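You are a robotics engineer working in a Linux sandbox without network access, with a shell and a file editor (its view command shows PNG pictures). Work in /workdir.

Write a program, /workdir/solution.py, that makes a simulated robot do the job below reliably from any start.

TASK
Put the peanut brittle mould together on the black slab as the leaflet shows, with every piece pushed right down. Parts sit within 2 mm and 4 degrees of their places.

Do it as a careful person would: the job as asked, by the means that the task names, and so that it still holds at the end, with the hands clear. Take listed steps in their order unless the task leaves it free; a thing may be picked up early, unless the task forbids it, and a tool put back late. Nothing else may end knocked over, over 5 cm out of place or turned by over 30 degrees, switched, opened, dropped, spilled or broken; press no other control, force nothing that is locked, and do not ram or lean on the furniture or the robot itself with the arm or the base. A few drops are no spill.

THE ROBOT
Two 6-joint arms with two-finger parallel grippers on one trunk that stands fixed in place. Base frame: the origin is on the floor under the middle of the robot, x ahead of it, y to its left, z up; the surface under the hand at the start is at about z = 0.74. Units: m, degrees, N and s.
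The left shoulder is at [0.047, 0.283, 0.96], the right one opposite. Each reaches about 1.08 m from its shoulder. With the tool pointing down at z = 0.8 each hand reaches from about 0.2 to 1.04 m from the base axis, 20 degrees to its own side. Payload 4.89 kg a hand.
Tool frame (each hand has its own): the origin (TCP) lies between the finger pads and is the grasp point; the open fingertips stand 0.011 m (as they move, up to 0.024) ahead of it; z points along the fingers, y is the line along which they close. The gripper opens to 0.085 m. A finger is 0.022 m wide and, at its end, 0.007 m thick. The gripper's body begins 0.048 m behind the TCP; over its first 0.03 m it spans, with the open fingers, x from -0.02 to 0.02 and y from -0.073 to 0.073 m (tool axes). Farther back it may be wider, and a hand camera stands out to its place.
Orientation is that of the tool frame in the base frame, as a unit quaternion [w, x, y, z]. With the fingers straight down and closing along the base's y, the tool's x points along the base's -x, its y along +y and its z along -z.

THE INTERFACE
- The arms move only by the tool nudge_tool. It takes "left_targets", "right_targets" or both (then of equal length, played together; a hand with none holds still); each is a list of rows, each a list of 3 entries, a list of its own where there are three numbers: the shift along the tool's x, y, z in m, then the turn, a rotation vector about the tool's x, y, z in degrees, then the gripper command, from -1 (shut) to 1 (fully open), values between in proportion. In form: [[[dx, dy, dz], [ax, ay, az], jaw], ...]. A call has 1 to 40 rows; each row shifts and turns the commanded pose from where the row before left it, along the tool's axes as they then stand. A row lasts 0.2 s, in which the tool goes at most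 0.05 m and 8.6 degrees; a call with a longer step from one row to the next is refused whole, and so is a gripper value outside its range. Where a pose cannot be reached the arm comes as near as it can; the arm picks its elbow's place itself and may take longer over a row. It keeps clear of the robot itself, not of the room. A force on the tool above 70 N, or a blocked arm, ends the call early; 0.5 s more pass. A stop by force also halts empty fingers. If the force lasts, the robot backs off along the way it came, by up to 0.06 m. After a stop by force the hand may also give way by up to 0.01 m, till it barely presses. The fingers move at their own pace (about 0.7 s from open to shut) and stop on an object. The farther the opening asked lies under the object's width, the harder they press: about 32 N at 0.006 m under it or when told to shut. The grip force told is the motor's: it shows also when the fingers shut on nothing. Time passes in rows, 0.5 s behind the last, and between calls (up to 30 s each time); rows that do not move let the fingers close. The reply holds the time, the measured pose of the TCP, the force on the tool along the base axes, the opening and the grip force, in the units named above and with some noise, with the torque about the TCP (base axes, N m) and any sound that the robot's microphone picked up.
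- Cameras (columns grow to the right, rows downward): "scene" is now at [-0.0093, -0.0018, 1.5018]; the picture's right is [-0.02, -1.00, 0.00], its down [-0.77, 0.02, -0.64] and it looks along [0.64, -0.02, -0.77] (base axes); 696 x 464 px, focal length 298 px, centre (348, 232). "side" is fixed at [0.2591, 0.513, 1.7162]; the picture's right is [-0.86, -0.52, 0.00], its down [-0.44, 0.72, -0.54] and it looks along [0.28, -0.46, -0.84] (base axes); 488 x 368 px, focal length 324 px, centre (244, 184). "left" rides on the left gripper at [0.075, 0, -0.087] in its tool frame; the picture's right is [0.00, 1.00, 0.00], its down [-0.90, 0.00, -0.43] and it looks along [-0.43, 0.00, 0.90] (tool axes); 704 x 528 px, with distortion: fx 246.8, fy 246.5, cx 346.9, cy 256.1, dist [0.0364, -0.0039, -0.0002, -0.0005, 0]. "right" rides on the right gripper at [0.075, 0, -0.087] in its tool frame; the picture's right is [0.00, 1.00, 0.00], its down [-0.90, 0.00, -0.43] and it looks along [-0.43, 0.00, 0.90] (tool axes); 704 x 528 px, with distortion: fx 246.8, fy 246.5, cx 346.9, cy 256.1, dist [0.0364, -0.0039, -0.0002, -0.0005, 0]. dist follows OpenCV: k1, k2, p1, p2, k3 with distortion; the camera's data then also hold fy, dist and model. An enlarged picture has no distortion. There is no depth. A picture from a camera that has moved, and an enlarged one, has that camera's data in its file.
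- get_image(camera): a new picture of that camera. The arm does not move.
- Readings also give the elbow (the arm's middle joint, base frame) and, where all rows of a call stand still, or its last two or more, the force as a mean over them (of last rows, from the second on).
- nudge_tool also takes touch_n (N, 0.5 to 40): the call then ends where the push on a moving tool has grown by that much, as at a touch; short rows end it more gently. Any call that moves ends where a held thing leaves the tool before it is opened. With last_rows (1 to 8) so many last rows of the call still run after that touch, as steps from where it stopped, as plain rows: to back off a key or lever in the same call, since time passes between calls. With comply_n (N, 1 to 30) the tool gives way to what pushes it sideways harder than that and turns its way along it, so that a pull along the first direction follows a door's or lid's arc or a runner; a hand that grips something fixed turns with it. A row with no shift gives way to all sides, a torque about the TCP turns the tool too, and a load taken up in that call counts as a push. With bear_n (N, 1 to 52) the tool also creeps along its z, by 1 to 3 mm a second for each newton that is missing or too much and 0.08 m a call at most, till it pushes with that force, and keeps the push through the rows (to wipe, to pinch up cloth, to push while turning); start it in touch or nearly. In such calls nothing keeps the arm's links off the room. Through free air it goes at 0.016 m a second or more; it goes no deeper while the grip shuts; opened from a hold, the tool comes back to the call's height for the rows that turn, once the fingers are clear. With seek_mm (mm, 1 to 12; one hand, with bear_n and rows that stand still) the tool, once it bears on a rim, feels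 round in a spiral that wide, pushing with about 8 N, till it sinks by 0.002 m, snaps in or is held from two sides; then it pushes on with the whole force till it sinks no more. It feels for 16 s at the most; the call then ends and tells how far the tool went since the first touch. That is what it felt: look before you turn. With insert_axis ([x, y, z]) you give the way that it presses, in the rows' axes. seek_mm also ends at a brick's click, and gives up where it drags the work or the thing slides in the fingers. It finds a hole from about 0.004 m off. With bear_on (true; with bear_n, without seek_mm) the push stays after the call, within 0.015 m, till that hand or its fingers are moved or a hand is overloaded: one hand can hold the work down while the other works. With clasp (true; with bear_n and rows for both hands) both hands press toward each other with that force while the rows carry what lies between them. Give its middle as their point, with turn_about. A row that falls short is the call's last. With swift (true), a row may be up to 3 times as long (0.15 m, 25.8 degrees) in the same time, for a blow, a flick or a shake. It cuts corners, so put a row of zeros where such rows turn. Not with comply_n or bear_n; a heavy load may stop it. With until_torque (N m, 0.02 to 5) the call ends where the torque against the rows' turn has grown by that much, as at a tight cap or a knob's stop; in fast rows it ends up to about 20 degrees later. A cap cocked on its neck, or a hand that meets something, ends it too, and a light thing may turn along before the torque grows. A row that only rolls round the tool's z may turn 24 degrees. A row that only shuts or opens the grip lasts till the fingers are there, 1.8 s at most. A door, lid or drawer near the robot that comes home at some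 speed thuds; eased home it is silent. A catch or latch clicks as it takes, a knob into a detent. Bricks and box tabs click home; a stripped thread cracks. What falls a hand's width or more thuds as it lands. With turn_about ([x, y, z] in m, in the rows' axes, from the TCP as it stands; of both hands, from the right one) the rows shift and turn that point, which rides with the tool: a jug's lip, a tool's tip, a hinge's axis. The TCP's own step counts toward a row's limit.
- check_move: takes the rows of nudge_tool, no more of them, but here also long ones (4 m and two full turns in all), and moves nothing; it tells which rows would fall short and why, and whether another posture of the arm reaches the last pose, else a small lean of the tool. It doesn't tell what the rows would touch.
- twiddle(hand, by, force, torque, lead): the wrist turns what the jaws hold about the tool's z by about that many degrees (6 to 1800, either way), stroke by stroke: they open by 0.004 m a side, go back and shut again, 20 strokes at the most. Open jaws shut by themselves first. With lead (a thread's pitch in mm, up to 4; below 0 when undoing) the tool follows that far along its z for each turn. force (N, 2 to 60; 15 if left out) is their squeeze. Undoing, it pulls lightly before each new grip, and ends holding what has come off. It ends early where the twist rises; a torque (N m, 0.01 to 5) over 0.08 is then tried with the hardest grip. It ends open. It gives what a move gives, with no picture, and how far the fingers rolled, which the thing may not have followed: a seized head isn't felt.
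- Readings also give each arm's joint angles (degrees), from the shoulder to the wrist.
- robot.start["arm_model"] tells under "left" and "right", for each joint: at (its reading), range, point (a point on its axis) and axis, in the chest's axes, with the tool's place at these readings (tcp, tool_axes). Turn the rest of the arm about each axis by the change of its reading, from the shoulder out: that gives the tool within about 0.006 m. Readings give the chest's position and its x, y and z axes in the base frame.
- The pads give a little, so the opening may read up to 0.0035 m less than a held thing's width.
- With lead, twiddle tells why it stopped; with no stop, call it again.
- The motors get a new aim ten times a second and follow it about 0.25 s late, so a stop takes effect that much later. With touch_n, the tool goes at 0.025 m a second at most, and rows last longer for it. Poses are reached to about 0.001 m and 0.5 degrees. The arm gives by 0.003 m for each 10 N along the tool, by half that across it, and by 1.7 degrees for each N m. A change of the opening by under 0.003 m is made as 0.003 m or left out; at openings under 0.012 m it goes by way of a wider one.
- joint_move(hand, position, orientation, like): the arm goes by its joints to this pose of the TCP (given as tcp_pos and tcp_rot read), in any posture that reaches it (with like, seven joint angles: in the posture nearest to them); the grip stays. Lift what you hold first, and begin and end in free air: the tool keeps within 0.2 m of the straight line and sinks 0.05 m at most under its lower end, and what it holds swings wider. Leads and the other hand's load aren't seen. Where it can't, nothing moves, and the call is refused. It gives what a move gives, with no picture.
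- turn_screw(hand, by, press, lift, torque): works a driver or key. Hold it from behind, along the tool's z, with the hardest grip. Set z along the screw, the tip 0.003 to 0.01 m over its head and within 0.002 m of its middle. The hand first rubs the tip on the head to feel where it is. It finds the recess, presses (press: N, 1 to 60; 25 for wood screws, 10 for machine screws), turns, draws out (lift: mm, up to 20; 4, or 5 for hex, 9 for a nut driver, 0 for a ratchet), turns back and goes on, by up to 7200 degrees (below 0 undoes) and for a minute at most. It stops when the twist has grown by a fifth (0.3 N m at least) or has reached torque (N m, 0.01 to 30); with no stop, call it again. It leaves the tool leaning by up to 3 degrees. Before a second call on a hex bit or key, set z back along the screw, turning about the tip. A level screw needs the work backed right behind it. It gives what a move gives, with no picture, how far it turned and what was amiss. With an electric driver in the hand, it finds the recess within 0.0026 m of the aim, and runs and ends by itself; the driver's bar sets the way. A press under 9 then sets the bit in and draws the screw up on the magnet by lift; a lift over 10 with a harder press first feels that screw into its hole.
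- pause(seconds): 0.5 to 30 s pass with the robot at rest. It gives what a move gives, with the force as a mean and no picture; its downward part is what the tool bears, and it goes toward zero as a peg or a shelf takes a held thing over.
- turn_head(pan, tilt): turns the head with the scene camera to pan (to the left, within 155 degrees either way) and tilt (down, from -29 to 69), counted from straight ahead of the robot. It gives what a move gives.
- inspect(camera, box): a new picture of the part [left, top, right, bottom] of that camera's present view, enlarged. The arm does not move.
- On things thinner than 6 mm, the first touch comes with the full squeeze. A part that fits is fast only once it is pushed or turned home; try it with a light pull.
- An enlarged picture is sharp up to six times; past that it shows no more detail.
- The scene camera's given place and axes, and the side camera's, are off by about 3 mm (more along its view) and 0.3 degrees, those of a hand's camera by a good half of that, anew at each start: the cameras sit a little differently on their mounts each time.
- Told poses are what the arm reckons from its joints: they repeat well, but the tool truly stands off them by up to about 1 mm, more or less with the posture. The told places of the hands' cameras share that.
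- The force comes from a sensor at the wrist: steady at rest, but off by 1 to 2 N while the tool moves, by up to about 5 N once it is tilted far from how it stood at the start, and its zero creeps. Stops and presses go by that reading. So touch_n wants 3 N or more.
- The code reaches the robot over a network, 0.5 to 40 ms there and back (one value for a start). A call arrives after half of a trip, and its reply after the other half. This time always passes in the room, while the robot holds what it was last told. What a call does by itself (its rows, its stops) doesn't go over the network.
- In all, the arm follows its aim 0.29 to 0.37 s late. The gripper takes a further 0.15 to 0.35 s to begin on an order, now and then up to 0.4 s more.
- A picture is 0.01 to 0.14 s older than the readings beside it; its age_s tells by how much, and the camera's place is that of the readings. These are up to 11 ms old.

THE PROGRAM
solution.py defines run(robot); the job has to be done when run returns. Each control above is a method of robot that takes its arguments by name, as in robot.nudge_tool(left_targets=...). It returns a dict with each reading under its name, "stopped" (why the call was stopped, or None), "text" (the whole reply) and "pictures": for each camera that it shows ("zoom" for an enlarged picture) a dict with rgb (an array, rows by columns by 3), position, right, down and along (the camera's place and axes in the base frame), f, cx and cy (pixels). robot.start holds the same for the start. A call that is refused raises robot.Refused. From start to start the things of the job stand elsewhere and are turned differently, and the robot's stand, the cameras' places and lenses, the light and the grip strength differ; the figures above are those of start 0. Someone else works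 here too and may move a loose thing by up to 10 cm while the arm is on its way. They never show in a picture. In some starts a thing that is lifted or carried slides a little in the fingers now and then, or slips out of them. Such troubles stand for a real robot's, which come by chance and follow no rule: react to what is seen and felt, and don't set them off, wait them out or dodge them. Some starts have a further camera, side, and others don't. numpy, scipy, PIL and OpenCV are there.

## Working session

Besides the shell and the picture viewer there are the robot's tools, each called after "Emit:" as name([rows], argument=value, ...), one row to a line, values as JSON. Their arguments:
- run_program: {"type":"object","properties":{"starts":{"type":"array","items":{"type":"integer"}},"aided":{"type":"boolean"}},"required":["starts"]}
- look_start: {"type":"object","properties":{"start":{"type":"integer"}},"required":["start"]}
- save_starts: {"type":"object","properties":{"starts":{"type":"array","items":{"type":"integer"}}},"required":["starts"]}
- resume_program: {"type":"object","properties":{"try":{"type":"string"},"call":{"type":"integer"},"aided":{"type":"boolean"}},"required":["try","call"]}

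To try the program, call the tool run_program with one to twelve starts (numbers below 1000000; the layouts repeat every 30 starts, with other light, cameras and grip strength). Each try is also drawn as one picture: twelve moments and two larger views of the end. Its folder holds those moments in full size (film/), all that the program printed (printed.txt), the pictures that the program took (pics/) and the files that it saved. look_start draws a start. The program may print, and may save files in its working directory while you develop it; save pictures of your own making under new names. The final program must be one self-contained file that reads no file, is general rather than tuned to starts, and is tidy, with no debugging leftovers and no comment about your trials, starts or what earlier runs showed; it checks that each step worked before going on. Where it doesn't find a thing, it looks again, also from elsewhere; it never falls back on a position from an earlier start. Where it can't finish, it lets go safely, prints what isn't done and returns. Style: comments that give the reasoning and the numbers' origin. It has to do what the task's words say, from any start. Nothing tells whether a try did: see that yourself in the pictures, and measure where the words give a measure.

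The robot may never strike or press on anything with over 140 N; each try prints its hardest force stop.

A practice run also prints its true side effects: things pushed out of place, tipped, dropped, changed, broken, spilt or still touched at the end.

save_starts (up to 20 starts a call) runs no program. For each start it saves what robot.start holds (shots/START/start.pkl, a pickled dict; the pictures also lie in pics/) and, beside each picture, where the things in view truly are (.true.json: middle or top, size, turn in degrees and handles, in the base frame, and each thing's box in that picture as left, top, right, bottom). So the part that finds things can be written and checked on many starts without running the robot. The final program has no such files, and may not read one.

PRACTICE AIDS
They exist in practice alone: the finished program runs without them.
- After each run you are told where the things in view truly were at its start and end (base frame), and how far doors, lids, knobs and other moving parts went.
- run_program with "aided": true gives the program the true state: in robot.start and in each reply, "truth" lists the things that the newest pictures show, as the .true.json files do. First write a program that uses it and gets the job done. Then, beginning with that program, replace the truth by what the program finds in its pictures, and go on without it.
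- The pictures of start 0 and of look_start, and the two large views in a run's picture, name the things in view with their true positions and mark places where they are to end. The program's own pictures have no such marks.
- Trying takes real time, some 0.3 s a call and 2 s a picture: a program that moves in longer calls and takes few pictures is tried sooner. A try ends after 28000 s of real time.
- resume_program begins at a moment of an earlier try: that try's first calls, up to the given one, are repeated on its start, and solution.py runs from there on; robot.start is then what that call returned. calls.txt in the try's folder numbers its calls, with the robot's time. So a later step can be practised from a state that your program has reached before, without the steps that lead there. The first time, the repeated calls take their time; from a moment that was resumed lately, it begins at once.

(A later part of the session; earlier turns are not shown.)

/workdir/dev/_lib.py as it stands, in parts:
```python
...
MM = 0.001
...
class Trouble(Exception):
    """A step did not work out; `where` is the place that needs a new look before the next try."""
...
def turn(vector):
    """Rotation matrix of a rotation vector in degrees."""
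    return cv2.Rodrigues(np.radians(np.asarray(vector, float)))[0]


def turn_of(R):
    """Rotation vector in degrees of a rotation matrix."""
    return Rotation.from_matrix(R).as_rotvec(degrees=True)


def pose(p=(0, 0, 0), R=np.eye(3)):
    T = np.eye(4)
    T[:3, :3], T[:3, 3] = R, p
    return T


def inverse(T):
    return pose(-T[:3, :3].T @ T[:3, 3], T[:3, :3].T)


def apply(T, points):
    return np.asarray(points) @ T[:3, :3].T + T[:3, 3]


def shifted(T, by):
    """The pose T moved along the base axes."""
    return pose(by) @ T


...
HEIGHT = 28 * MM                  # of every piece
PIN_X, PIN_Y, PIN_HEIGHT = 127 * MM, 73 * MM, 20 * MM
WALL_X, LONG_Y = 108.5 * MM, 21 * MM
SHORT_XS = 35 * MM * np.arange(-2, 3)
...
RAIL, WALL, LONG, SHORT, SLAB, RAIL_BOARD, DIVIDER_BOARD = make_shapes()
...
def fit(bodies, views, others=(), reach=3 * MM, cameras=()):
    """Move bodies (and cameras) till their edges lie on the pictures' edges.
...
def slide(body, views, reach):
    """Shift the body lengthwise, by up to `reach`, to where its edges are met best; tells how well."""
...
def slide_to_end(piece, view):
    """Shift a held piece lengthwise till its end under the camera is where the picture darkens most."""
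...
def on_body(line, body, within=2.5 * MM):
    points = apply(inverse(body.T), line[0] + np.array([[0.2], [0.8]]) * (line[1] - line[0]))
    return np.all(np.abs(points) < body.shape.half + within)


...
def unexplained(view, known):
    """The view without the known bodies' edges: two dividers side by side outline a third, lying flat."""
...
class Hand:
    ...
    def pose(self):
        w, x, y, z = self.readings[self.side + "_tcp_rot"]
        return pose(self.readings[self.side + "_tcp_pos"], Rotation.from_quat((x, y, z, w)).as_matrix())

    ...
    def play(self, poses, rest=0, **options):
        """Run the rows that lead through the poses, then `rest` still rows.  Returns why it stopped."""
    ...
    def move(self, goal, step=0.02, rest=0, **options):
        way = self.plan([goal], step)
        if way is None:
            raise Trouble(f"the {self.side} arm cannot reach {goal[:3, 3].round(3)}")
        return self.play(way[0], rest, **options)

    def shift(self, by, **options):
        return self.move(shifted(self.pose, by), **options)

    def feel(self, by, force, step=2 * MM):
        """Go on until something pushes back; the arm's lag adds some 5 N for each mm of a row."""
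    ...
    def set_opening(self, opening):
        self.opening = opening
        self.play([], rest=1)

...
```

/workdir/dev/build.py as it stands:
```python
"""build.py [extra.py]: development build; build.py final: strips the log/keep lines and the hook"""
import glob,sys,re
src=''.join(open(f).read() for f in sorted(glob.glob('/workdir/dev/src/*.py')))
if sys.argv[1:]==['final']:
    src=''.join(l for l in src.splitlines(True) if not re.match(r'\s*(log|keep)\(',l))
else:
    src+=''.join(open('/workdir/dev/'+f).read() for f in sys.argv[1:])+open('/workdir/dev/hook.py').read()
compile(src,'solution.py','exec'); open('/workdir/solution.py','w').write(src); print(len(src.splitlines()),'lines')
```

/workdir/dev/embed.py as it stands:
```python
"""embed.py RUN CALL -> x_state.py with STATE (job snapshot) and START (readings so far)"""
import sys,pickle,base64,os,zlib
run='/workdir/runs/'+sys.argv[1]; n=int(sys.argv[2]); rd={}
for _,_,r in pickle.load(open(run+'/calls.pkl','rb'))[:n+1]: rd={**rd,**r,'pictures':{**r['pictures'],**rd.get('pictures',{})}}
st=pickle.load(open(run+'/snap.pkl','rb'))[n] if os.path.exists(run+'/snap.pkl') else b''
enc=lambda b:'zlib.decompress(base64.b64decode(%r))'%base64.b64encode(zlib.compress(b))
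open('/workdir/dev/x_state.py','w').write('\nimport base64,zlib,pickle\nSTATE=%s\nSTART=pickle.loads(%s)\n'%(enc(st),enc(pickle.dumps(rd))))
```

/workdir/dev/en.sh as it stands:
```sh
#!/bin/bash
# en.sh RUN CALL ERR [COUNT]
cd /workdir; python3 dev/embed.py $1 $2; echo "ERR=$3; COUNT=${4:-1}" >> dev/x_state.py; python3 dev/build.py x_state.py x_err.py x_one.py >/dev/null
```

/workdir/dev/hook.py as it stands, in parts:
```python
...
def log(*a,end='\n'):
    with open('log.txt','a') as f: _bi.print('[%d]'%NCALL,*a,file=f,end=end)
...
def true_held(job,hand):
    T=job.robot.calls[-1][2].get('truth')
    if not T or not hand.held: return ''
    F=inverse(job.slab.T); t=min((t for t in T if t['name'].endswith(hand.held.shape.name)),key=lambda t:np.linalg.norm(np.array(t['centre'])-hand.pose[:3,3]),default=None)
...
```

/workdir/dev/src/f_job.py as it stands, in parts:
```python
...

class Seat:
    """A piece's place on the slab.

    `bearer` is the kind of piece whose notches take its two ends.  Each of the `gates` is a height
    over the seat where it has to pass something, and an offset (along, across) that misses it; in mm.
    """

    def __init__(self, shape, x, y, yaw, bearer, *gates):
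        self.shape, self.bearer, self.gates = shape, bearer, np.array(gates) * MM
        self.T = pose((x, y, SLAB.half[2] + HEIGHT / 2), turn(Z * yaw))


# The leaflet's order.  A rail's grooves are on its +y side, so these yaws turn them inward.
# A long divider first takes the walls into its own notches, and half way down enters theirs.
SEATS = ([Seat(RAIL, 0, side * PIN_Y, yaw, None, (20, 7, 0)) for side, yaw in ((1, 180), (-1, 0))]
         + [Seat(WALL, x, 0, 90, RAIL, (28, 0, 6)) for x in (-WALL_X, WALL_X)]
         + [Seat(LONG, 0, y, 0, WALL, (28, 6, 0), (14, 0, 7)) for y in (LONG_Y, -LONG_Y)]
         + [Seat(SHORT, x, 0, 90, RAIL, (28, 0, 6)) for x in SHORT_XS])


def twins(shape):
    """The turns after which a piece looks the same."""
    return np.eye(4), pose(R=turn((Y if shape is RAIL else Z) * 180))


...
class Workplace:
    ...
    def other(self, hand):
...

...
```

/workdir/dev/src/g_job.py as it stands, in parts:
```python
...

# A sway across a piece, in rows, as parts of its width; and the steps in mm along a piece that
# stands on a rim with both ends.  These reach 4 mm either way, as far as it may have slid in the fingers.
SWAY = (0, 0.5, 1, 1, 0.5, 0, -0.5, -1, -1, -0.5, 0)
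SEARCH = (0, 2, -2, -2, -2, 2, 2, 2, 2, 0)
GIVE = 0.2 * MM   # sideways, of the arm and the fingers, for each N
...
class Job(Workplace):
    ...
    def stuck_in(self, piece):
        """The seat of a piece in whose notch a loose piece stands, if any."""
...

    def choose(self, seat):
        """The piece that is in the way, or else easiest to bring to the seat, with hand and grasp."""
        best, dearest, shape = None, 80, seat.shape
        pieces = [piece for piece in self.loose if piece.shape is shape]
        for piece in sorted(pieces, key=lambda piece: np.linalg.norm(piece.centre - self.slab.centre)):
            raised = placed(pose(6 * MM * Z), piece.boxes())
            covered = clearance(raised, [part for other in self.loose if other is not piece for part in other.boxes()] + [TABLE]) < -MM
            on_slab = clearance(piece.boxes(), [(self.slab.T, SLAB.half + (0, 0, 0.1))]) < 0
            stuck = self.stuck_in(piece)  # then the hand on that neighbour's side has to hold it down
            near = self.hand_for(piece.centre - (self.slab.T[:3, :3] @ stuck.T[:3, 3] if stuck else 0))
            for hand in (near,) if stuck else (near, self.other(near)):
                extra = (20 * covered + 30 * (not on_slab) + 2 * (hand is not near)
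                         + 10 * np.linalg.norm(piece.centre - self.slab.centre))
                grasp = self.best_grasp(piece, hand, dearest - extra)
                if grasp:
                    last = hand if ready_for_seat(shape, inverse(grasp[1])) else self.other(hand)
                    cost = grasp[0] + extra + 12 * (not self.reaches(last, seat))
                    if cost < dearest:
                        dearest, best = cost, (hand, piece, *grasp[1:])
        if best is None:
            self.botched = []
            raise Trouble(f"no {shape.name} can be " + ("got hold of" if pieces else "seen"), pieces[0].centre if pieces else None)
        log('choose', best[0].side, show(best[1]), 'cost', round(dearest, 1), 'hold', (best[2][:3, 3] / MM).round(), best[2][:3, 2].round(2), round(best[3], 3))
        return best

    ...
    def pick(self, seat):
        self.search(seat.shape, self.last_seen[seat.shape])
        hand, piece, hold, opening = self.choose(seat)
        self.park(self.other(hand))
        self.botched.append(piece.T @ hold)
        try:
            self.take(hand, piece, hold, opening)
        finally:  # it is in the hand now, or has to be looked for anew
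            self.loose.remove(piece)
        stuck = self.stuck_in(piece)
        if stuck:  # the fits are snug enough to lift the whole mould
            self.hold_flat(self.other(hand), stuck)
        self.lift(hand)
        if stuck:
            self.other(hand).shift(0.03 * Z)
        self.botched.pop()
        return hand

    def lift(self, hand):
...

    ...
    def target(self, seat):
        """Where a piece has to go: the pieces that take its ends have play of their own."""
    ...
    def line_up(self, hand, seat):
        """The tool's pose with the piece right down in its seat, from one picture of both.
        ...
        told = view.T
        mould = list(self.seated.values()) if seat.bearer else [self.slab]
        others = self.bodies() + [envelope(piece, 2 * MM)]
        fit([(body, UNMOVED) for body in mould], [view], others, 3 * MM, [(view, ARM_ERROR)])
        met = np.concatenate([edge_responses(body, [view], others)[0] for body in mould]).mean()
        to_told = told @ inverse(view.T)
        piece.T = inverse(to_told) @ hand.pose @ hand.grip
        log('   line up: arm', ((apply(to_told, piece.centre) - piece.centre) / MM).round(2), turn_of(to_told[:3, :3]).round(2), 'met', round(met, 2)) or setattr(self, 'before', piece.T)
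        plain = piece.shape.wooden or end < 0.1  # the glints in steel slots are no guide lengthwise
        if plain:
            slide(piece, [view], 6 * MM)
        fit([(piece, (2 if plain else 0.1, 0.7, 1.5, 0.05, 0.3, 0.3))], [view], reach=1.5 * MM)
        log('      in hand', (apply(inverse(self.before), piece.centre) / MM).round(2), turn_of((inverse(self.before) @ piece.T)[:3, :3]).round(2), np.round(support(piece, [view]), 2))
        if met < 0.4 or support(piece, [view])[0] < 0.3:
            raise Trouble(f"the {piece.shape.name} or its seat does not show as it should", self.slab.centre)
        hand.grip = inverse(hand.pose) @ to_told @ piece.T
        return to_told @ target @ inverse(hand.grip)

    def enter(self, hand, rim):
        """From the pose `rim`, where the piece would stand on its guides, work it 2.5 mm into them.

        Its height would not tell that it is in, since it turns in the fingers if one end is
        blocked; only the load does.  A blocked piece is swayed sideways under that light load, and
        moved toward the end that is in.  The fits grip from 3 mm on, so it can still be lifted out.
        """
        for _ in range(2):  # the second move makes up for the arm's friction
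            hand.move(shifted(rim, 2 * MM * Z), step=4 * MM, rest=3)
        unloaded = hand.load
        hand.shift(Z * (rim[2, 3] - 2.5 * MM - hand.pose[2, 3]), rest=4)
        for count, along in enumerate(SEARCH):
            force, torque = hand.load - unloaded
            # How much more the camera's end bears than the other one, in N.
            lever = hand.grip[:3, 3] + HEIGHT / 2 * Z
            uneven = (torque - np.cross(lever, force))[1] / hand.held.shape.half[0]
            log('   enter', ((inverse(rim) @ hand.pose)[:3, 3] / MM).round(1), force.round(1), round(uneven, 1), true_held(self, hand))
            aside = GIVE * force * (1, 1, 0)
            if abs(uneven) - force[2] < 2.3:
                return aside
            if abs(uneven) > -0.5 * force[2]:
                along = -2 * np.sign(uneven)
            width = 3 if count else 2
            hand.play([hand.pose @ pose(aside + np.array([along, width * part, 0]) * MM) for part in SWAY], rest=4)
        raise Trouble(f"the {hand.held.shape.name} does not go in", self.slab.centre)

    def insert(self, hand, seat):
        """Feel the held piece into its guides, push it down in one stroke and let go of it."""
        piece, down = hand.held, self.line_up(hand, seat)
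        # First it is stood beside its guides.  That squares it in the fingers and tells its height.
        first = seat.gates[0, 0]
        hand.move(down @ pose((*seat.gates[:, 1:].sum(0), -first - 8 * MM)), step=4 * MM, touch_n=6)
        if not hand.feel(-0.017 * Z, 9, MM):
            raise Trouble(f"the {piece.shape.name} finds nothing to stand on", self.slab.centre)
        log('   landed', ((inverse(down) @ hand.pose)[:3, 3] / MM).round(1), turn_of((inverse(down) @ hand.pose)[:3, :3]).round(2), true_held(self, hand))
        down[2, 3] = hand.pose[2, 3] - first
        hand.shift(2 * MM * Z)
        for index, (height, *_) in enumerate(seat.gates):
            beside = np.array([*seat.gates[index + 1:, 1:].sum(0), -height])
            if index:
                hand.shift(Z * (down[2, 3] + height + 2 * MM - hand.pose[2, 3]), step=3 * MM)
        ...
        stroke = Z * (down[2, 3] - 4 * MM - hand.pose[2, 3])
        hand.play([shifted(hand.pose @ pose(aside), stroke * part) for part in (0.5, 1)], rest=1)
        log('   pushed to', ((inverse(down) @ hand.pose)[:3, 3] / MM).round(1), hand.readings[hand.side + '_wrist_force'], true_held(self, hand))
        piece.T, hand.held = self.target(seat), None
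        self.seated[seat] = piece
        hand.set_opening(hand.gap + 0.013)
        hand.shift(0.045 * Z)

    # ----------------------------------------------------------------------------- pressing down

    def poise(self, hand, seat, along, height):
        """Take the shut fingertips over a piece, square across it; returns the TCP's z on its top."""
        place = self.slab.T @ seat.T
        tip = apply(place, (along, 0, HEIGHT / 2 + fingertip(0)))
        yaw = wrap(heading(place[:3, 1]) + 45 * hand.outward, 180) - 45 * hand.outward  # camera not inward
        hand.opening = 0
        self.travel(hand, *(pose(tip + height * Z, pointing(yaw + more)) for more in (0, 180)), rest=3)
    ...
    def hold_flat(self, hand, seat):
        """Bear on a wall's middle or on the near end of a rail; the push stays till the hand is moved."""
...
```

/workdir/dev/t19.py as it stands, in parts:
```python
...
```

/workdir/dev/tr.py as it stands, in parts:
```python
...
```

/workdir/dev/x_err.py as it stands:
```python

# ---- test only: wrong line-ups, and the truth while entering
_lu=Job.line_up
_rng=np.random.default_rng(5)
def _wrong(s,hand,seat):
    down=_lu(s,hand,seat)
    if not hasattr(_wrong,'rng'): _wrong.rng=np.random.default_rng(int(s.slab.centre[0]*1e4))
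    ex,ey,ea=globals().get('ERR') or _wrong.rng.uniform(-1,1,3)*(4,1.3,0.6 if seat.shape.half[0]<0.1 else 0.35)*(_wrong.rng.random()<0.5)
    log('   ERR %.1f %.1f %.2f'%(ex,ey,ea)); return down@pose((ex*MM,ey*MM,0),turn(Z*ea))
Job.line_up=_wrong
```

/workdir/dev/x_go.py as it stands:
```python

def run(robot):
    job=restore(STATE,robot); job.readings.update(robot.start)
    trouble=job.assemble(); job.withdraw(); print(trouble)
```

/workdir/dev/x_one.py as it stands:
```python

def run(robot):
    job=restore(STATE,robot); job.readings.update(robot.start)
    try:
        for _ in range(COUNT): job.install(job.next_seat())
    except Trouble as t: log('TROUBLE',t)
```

```bash
cd /workdir/dev; python3 t19.py 031_start0 125 141; python3 t19.py 039_start11 479
```

```text
125 7.7s
    9.7 long divider  [651.  300.1 763.5] yaw  178.57 pitch  0.02 roll   0.28 err 2.3
    7.1 long divider  [649.  256.2 763.5] yaw  178.54 pitch -0.32 roll   2.97 err 1.4
141 6.2s
    8.6 long divider  [648.  255.4 763.4] yaw  178.62 pitch  0.02 roll  -0.53 err 2.2
    6.7 long divider  [651.1 299.7 763.2] yaw  178.66 pitch -0.10 roll  -0.71 err 2.3
479 6.7s
    4.9 short divider [ 624.7 -201.9  765.5] yaw    0.03 pitch  0.25 roll  -0.44 err 1.5
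    4.3 short divider [ 634.8 -222.6  758.7] yaw   -0.10 pitch -0.04 roll  65.52 err 1.8
```

View /workdir/pics/m0.png

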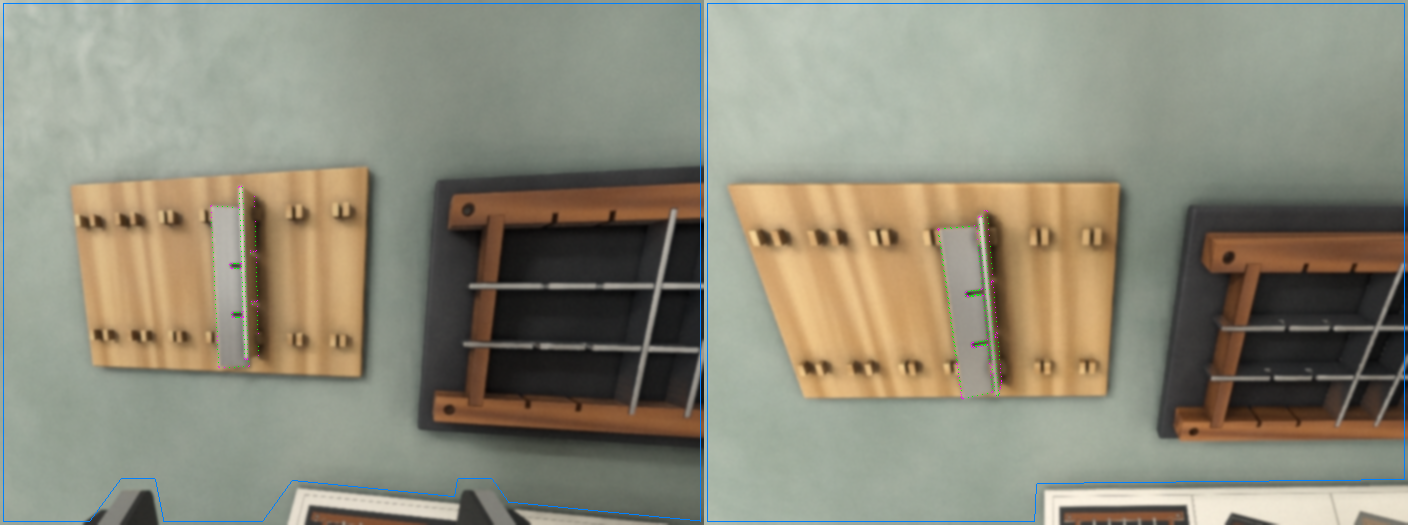

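```bash
cd /workdir; awk -F'[][]' '$2>=200 && $2<=296' runs/039_start6/log.txt | cut -c1-175; python3 dev/tr.py 039_start6 214 270 | cut -c1-200
```

```text
[202]    line up: arm [-2.41 -1.87 -0.1 ] [-0.01  0.02 -0.04] met 0.65
[202]       in hand [ 0.76 -0.44 -0.19] [ 0.   -0.01  0.11] [0.67 0.42]
[202]    ERR -0.0 0.0 0.00
[204]    landed [  5.8   7.7 -27.9] [ 0.07 -0.08  0.3 ] true [28, 56] g3:29 
[208]    enter [ 0.3 -0.5  2.7] [ 0.2 -0.6 -0.9] -0.4 true [25, 54] g3:29 
[212]    enter [-0.3 -1.8  0.3] [ 0.5 -3.  -4.7] 0.7 true [14, 42] 
[213]    enter [ 0.2 -1.1  1.5] [-0.1 -1.2 -3.4] 0.7 true [13, 41] 
[214]    enter [ 0.9 -1.5  1.4] [-5.1 -0.4 -2.7] 1.1 true [13, 41] 
[215]    enter [-0.4 -2.4  1.9] [ 1.5 -1.6 -0.5] -1.3 true [12, 42] 
[216]    pushed to [ 0.  -2.3 -4.1] [-0.4, 3.0, 18.2] true [0, 43] 
[221]    pressed 4 8.1 7.8
[224]    pressed 4 8.2 7.7
[227]    pressed 4 8.1 7.9
[231]    pressed 4 13.5 13.4
[234]    pressed 4 13.6 13.2
[237]    pressed 4 13.5 13.3
[241]    pressed 4 2.4 2.3
[244]    pressed 4 2.4 2.3
[247]    pressed 4 2.5 2.3
[248] TROUBLE the long divider is not right down
[253] slab slab          [605.8  78.  749. ] yaw  -85.98 pitch  0.00 roll  -0.00 [0.86 0.83]
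[259]    found long divider  [624.8  79.7 780.3] yaw   93.12 pitch -3.52 roll   1.83 8.7
[259] mould [0.82 0.83] r(0.6 0.1|0.68) r(0.2 0.2|0.66) e(0.6 0.2|0.72) e(0.6 0.2|0.63)
[259]    TRUE [0.604, 0.078] r0(0 0 0 t0) r1(-0 1 0 t0) e2(0 1 0 t0) e3(-1 0 0 t1) l4(-1 -1 7 t4)
[259] choose right long divider  [624.8  79.7 780.3] yaw   93.12 pitch -3.52 roll   1.83 cost 0.9 hold [27.  0. 19.] [ 0.  0. -1.] 0.019
[261]    measure [261] long divider  [622.8  78.9 780. ] yaw   93.16 pitch -4.00 roll   2.03 moved [-0.7  2.  -0.3] [0.76 0.51 0.95]
[263]    measure [263] long divider  [622.8  78.7 780.1] yaw   93.11 pitch -3.96 roll   2.56 moved [-0.2  0.   0. ] [0.72 0.56 0.95]
[266]    shut 0.0027 [-0.0276 -0.0002  0.0197]
[267] TROUBLE the left arm did not get there: None
[271]       STOP t 616.1 stopped in row 16 (right hand): the held thing left the tool; the commanded pose is now the measured one
[271] TROUBLE a long divider slipped out of the fingers
[283] board divider board [ 706.2 -475.9  745. ] yaw  -65.23 pitch  0.00 roll  -0.00 [0.71 0.62]
[283]    gone short divider [ 577.5 -203.2  762.7] yaw   -0.18 pitch -0.11 roll   0.91 0.0
[283]    gone short divider [ 575.9 -281.7  765.9] yaw    2.52 pitch -0.14 roll  -1.49 0.0
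[283]    gone short divider [ 575.8 -242.   764.5] yaw   -2.89 pitch -0.16 roll   1.17 0.0
[283]    gone short divider [ 579.9 -165.5  763.7] yaw   -0.16 pitch -0.20 roll   2.40 0.0
[283]    gone short divider [ 574.4 -125.8  763.5] yaw   -2.36 pitch -0.56 roll   1.01 0.0
[283]    found short divider [ 655.8 -366.5  765.9] yaw -155.37 pitch -0.02 roll  -1.46 6.2
[283]    found long divider  [ 520.4 -208.4  790.8] yaw  145.72 pitch -4.62 roll   1.61 5.8
[283]    found short divider [ 671.8 -401.7  766.3] yaw -155.25 pitch -0.03 roll  -1.22 4.4
[283]    found short divider [ 516.  -321.1  753.6] yaw  146.35 pitch  1.22 roll  -1.57 4.0
[283] choose left long divider  [590.  353.1 763.1] yaw    4.37 pitch  0.07 roll  -1.97 cost 33.1 hold [-27.   0.  19.] [ 0.  0. -1.] 0.019
[286]    measure [286] long divider  [589.9 354.2 763.6] yaw    4.37 pitch  0.11 roll  -1.43 moved [-0.   1.   0.6] [0.65 0.46 0.95]
[288]    measure [288] long divider  [589.5 354.5 763.6] yaw    4.27 pitch -0.06 roll  -1.83 moved [-0.3  0.3  0. ] [0.66 0.47 0.95]
[291]    shut 0.0027 [-0.0269 -0.0004  0.0185]
[294]    line up: arm [-0.09 -0.21 -0.15] [-0.01  0.    0.  ] met 0.0
[294]       in hand [ 1.56 -0.02 -0.35] [ 0.   -0.02  0.21] [0.51 0.13]
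[294] TROUBLE the long divider or its seat does not show as it should
214 nudge_tool 476.9 e(-8,109) t0 0-29| e(9,-107) t0 0-28| g(-72,-5) t0 0-28| g(73,6) t0 0-28| l(20,3) t0 13-41|
215 nudge_tool 480.4 e(-8,108) t0 0-29| e(9,-107) t0 0-28| g(-72,-5) t0 0-28| g(73,6) t0 0-28| l(18,1) t1 12-42|
216 nudge_tool 481.6 e(-8,108) t1 0-28| e(9,-107) t1 0-28| g(-72,-5) t0 0-28| g(73,5) t0 0-28| l(19,2) t3 0-43|
217 nudge_tool 483.5 e(-8,108) t1 0-28| e(9,-107) t1 0-28| g(-72,-5) t0 0-28| g(73,6) t0 0-28| l(19,2) t4 0-43|
221 nudge_tool 498.9 e(-8,108) t1 0-28| e(9,-107) t1 0-28| g(-72,-5) t0 0-28| g(73,5) t0 0-28| l(19,2) t4 0-43|
224 nudge_tool 506.6 e(-7,108) t1 0-29| e(9,-107) t1 0-28| g(-72,-5) t0 0-28| g(74,5) t0 0-28| l(19,2) t4 0-43|
227 nudge_tool 514.0 e(-7,108) t1 0-28| e(9,-107) t1 0-28| g(-72,-5) t0 0-28| g(74,5) t0 0-29| l(19,2) t4 0-43|
228 nudge_tool 514.8 e(-7,108) t1 0-29| e(9,-107) t1 0-28| g(-72,-5) t0 0-28| g(74,5) t0 0-28| l(19,2) t4 0-43|
230 nudge_tool 522.9 e(-7,108) t1 0-29| e(9,-107) t1 0-28| g(-72,-5) t0 0-28| g(74,5) t0 0-28| l(20,2) t4 0-43|
237 nudge_tool 541.3 e(-7,108) t1 0-29| e(9,-108) t1 0-28| g(-71,-5) t0 0-28| g(74,5) t0 0-28| l(20,2) t4 0-43|
244 nudge_tool 562.5 e(-6,108) t0 0-29| e(9,-107) t1 0-28| g(-71,-5) t0 0-28| g(74,5) t0 0-28| l(20,2) t5 0-43|
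245 nudge_tool 563.3 e(-6,108) t0 0-28| e(9,-107) t1 0-28| g(-71,-5) t0 0-28| g(74,5) t0 0-28| l(20,2) t4 0-43|
247 nudge_tool 569.8 e(-6,108) t0 0-28| e(9,-107) t1 0-28| g(-71,-5) t0 0-28| g(74,5) t0 0-28| l(21,2) t4 0-43|
266 nudge_tool 605.3 e(-7,108) t0 0-28| e(9,-107) t1 0-28| g(-72,-5) t0 0-28| g(74,5) t0 0-28| l(20,2) t4 0-43|
267 nudge_tool 608.5 e(-7,107) t0 0-28| e(9,-108) t0 0-28| g(-72,-5) t0 0-28| g(74,5) t0 0-28| l(20,1) t5 0-43|
269 nudge_tool 611.3 e(-7,108) t2 1-33| e(9,-108) t2 1-33| g(-72,-5) t2 0-29| g(74,5) t0 0-28| l(22,2) t3 7-46|
270 nudge_tool 612.5 e(-7,107) t2 6-39| e(9,-108) t3 1-35| g(-72,-5) t3 0-35| g(74,5) t1 0-32| l(21,2) t4 12-56|
```

```bash
cd /workdir/dev; python3 - <<'E'
import re
def sub(f,a,b):
    s=open(f).read(); assert s.count(a)==1,(f,a,s.count(a)); open(f,'w').write(s.replace(a,b))
def between(f,a,b,new):
    s=open(f).read(); i=s.index(a); j=s.index(b,i); open(f,'w').write(s[:i]+new+s[j:])
between('src/f_job.py','class Seat:','def twins','''class Seat:
    """A piece's place on the slab.

    `bearer` is the kind of piece whose notches take its two ends, and `rim` the height at which it
    meets its guides.  It stands on them if it is `beside` its place: in mm, along and across.
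    """

    def __init__(self, shape, x, y, yaw, bearer, rim, beside):
        self.shape, self.bearer, self.rim, self.beside = shape, bearer, rim, np.array([*beside, 0]) * MM
        self.T = pose((x, y, SLAB.half[2] + HEIGHT / 2), turn(Z * yaw))


# The leaflet's order.  A rail's grooves are on its +y side, so these yaws turn them inward.
SEATS = ([Seat(RAIL, 0, side * PIN_Y, yaw, None, PIN_HEIGHT, (7, 0)) for side, yaw in ((1, 180), (-1, 0))]
         + [Seat(WALL, x, 0, 90, RAIL, HEIGHT, (0, 6)) for x in (-WALL_X, WALL_X)]
         + [Seat(LONG, 0, y, 0, WALL, HEIGHT, (6, 7)) for y in (LONG_Y, -LONG_Y)]
         + [Seat(SHORT, x, 0, 90, RAIL, HEIGHT, (0, 6)) for x in SHORT_XS])


''')
g='src/g_job.py'
sub(g,'''# A sway across a piece, in rows, as parts of its width; and the steps in mm along a piece that
# stands on a rim with both ends.  These reach 4 mm either way, as far as it may have slid in the fingers.''',
'''# A sway across a piece, in rows, as parts of its width; and the steps in mm along a piece that stands
# on a rim.  These reach 4 mm either way, as far as it may have slid in the fingers.''')
sub(g,'SEARCH = (0, 2, -2, -2, -2, 2, 2, 2, 2, 0)','SEARCH = (2, 2, -2, -2, -2, -2, 2, 2)')
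sub(g,'''        plain = piece.shape.wooden or end < 0.1  # the glints in steel slots are no guide lengthwise
        if plain:
            slide(piece, [view], 6 * MM)
        fit([(piece, (2 if plain else 0.1, 0.7, 1.5, 0.05, 0.3, 0.3))], [view], reach=1.5 * MM)
''','''        if piece.shape is RAIL:  # its grooves show how far it has slid; glints in steel slots do not
            slide(piece, [view], 6 * MM)
        fit([(piece, (2 if piece.shape is RAIL else 0.1, 0.7, 1.5, 0.05, 0.3, 0.3))], [view], reach=1.5 * MM)
        if piece.shape is not RAIL and end < 0.1:
            slide_to_end(piece, view)
''')
between(g,'    def enter(self','    # ----------------------------------------------------------------------------- pressing down','''    def enter(self, hand, rim):
        """From the pose `rim`, where the piece would stand on its guides, work it 2.5 mm into them.

        Its height would not tell that it is in, since it turns in the fingers if one end is
        blocked; only the load does.  A blocked piece is swayed sideways under that light load, and
        moved toward the end that is in.  Returns the shift that takes off the side load, or None.
        """
        for _ in range(2):  # the second move makes up for the arm's friction
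            hand.move(shifted(rim, 2 * MM * Z), step=4 * MM, rest=3)
        unloaded, steps = hand.load, []
        hand.shift(Z * (rim[2, 3] - 2.5 * MM - hand.pose[2, 3]), rest=4)
        for count in range(len(SEARCH) + 2):
            force, torque = hand.load - unloaded
            # How much more the camera's end bears than the other one, in N.
            lever = hand.grip[:3, 3] + HEIGHT / 2 * Z
            uneven = (torque - np.cross(lever, force))[1] / hand.held.shape.half[0]
            log('   enter', ((inverse(rim) @ hand.pose)[:3, 3] / MM).round(1), force.round(1), round(uneven, 1), true_held(self, hand))
            aside = GIVE * force * (1, 1, 0)
            if 0.4 * abs(uneven) - force[2] < 2.3:  # free pieces read up to 1.9 N, blocked ones from 2.8
                return aside
            # The way is chosen once, since friction spoils that reading after a step along the piece.
            if not steps and (count or abs(uneven) > -0.5 * force[2]):
                steps = [-np.sign(uneven) * step for step in SEARCH]
            along, width = steps.pop(0) if steps else 0, 3 if count else 2
            hand.play([hand.pose @ pose(aside + np.array([along, width * part, 0]) * MM) for part in SWAY], rest=4)
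        return None

    def comes_free(self, hand, rim):
        """Raise a piece off its guides.  The fits grip from 3 mm on; if a rail comes along, go back."""
        low = hand.pose
        hand.shift(Z * (rim[2, 3] + 0.01 - low[2, 3]), step=3 * MM)  # the pins are twice as long
        if hand.feel(6 * MM * low[:3, 1], 5):
            hand.move(low, step=3 * MM)
            return False
        return True

    def push_down(self, hand, start, z):
        """Push in one stroke; pushed slowly, a piece sticks at each end in turn and tips the rails."""
        # The 4 mm beyond the seat make some 13 N in the arm's give; at 18 N it would slide in the fingers.
        stroke = Z * (z - 4 * MM - hand.pose[2, 3])
        hand.play([shifted(start, stroke * part) for part in (0.5, 1)], rest=1)
        for width in (2, 3, 4):
            log('   pushed to', round((hand.pose[2, 3] - z) / MM, 1), hand.readings[hand.side + '_wrist_force'], true_held(self, hand))
            if hand.pose[2, 3] < z + 3 * MM:
                break
            # One end still stands on a rim.  Rows count from the commanded pose, so the push stays.
            eased = [hand.pose @ pose(np.array([0, width * part, -3]) * MM) for part in SWAY]
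            hand.play(eased + [hand.pose], rest=2)

    def insert(self, hand, seat):
        """Feel the held piece into its guides, push it down and let go of it."""
        piece, down = hand.held, self.line_up(hand, seat)
        # First it is stood beside its guides.  That squares it in the fingers and tells its height.
        hand.move(down @ pose(seat.beside - (seat.rim + 8 * MM) * Z), step=4 * MM, touch_n=6)
        landed = hand.feel(-0.017 * Z, 9, MM)
        log('   landed', ((inverse(down) @ hand.pose)[:3, 3] / MM).round(1), turn_of((inverse(down) @ hand.pose)[:3, :3]).round(2), true_held(self, hand))
        if landed:
            down = pose((*down[:2, 3], hand.pose[2, 3] - seat.rim), hand.pose[:3, :3])
            hand.shift(2 * MM * Z)
        # A long divider has notches of its own.  These are felt onto the walls beside the walls' slots.
        rim = down @ pose(seat.beside * Y * (piece.shape is LONG) - seat.rim * Z)
        aside = self.enter(hand, rim) if landed else None
        if aside is None:
            if self.comes_free(hand, rim):
                raise Trouble(f"the {piece.shape.name} does not go in", self.slab.centre)
            aside = np.zeros(3)
        if piece.shape is LONG:  # moved across while astride the walls, it would drag them along
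            found = down @ pose(((inverse(down) @ hand.pose)[0, 3] + aside[0]) * X)
            hand.shift(5 * MM * Z)
            for height in (HEIGHT, HEIGHT, HEIGHT / 2):
                hand.move(shifted(found, (height + 2.5 * MM) * Z), step=4 * MM, rest=2)
            log('   astride', ((inverse(down) @ hand.pose)[:3, 3] / MM).round(1), hand.readings[hand.side + '_wrist_force'], true_held(self, hand))
            aside = np.zeros(3)
        self.push_down(hand, hand.pose @ pose(aside), down[2, 3])
        piece.T, hand.held = self.target(seat), None
        self.seated[seat] = piece
        hand.set_opening(hand.gap + 0.013)
        hand.shift(0.045 * Z)

''')
sub(g,'''            self.hold_flat(self.other(hand), stuck)
        self.lift(hand)
''','''            hand.held = None  # so it is let go again if the other hand cannot get there
            self.hold_flat(self.other(hand), stuck)
            hand.held = piece
        self.lift(hand)
''')
sub(g,'''                         + 10 * np.linalg.norm(piece.centre - self.slab.centre))''','''                         + 10 * np.linalg.norm(piece.centre - self.slab.centre) + 5 * failures)''')
sub(g,'''            stuck = self.stuck_in(piece)  # then''','''            failures = sum(on_body(np.array([apply(T, 0.02 * Z)] * 2), piece, 0.01) for T in self.botched)
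            stuck = self.stuck_in(piece)  # then''')
E
grep -n "gates" src/*.py; python3 embed.py 039_start11 470; python3 build.py x_state.py x_go.py
grep -n "^ *47[0-2]" ../runs/039_start11/calls.txt
```

```text
1885 lines
470:470 1052.7 s nudge_tool
471:471 1053.9 s nudge_tool
472:472 1056.0 s nudge_tool
```

```bash
cd /workdir; dev/en.sh 036_start2 195 '(0,0,0.001)' 3
```

```text
(no output)
```

Emit:
resume_program(try="036_start2", call=195, aided=true)

```text
start 2: the program ran to its end; ended at 585 s after 80 calls; force stops 0; side effects: none; picture: runs/040_start2/film.png
truly, at the start (base frame, m): stone slab middle [0.609, 0.121, 0.759], turned -91.0 degrees; grooved rail middle [0.626, 0.526, 0.762], turned 165.0 degrees; grooved rail middle [0.632, 0.432, 0.764], turned -175.0 degrees; long divider middle [0.636, 0.384, 0.764], turned 5.0 degrees; long divider middle [0.639, 0.34, 0.764], turned 5.0 degrees; end wall middle [0.729, -0.353, 0.745], turned -129.0 degrees; end wall middle [0.572, -0.388, 0.754], turned 136.0 degrees; short divider middle [0.628, -0.075, 0.764], turned 2.0 degrees; short divider middle [0.629, -0.114, 0.764], turned 2.0 degrees; short divider middle [0.631, -0.153, 0.764], turned 2.0 degrees; short divider middle [0.633, -0.192, 0.764], turned 2.0 degrees; short divider middle [0.634, -0.231, 0.764], turned 2.0 degrees; divider board middle [0.633, -0.195, 0.75], turned -88.0 degrees; rail board middle [0.633, 0.414, 0.75], turned -85.0 degrees
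truly, at the end (base frame, m): stone slab middle [0.61, 0.121, 0.759], turned -91.0 degrees; grooved rail middle [0.536, 0.121, 0.772], turned 89.0 degrees; grooved rail middle [0.683, 0.12, 0.772], turned -91.0 degrees; long divider middle [0.589, 0.121, 0.772], turned 89.0 degrees; long divider middle [0.631, 0.121, 0.772], turned 89.0 degrees; end wall middle [0.609, 0.013, 0.772], turned -1.0 degrees; end wall middle [0.612, 0.228, 0.772], turned 179.0 degrees; short divider middle [0.611, 0.191, 0.772], turned -1.0 degrees; short divider middle [0.629, -0.114, 0.764], turned 2.0 degrees; short divider middle [0.631, -0.153, 0.764], turned 2.0 degrees; short divider middle [0.633, -0.192, 0.764], turned 2.0 degrees; short divider middle [0.634, -0.23, 0.764], turned 2.0 degrees; leaflet middle [0.92, 0.13, 0.873], turned -90.0 degrees; rail board middle [0.633, 0.413, 0.75], turned -85.0 degrees; divider board middle [0.633, -0.194, 0.75], turned -88.0 degrees
```

```bash
cd /workdir; cat runs/040*/log.txt | grep -vE "measure|choose|shut" | cut -c1-170
```

```text
[2]    line up: arm [-1.39 -0.31 -0.42] [ 0.06 -0.07 -0.05] met 0.73
[2]       in hand [ 1.25 -0.79  0.4 ] [ 0.   -0.02 -0.07] [0.9  0.27]
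[2]    ERR 0.0 0.0 0.00
[4]    landed [  5.3   7.  -28.3] [-0.31 -0.47  0.29] true [28, 56] 
[8]    enter [-0.2  0.7  2.4] [-0.3 -0.1 -0.5] 0.3 true [25, 54] 
[12]    astride [ -1.    0.1 -17.8] [-0.2, -0.2, 3.8] true [17, 46] 
[13]    pushed to -0.3 [-3.3, 1.9, 11.0] true [0, 28] 
[18]    pressed 4 0.7 0.4
[21] mould [0.89 0.85] r(0.7 0.0|0.74) r(0.4 0.0|0.80) e(0.2 0.0|0.72) e(1.1 0.0|0.61) l(0.8 0.0|0.68)
[21]    TRUE [0.61, 0.121] r0(0 -0 0 t0) r1(-0 -0 0 t0) e2(0 -0 0 t1) e3(-0 -1 0 t2) l4(-0 -0 1 t1)
[31]    line up: arm [-1.5  -0.09  0.09] [ 0.05 -0.02  0.02] met 0.7
[31]       in hand [ 0.25 -0.61  0.51] [ 0.   -0.03 -0.03] [0.89 0.31]
[31]    ERR 0.0 0.0 0.00
[33]    landed [  6.7   7.1 -28.1] [-0.34 -0.18  0.09] true [28, 56] 
[37]    enter [ 0.1 -0.4  3. ] [-0.2  0.1 -0.7] 0.4 true [25, 53] 
[41]    astride [  0.    0.3 -15.5] [0.4, 0.3, 0.2] true [16, 44] 
[42]    pushed to 0.2 [0.7, 0.7, 9.0] true [0, 29] 
[47]    pressed 5 3.6 0.4
[50]    pressed 5 0.3 0.1
[53] mould [0.89 0.86] r(0.8 0.0|0.73) r(0.5 0.0|0.80) e(0.6 0.0|0.57) e(0.4 0.0|0.65) l(0.5 0.0|0.70) l(0.6 0.0|0.71)
[53]    TRUE [0.61, 0.121] r0(0 -0 0 t0) r1(1 -0 0 t0) e2(0 -0 0 t2) e3(-0 0 0 t1) l4(-0 -0 0 t0) l5(0 -1 0 t4)
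[64]    line up: arm [-0.59 -0.03 -0.15] [-0.07 -0.18  0.09] met 0.58
[64]       in hand [-0.25  0.04  0.35] [ 0.   -0.01  0.12] [0.78 0.62]
[64]    ERR 0.0 0.0 0.00
[66]    landed [ -0.8   6.2 -28.8] [0.16 0.08 0.18] true [28, 56] 
[70]    enter [ 0.3 -0.5  2.4] [-0.4  0.1 -0.7] -0.1 true [26, 54] 
[71]    pushed to -0.2 [-0.8, 0.9, 5.8] true [0, 28] 
[77]    pressed 6 -0.3 -0.4
[80] mould [0.83 0.86] r(0.8 0.0|0.67) r(0.7 0.0|0.82) e(0.3 0.0|0.65) e(0.3 0.0|0.64) l(1.1 0.0|0.64) l(1.1 0.0|0.71) s(0.6 0.0|0.68)
[80]    TRUE [0.61, 0.121] r0(0 -0 0 t0) r1(1 -1 0 t0) e2(1 1 0 t1) e3(-0 0 0 t1) l4(-0 -0 0 t1) l5(0 -0 0 t2) s6(-0 0 0 t1)
[80] real 223 cpu 2 sim 585.3
```

```bash
cd /workdir; python3 dev/build.py
```

```text
1877 lines
```

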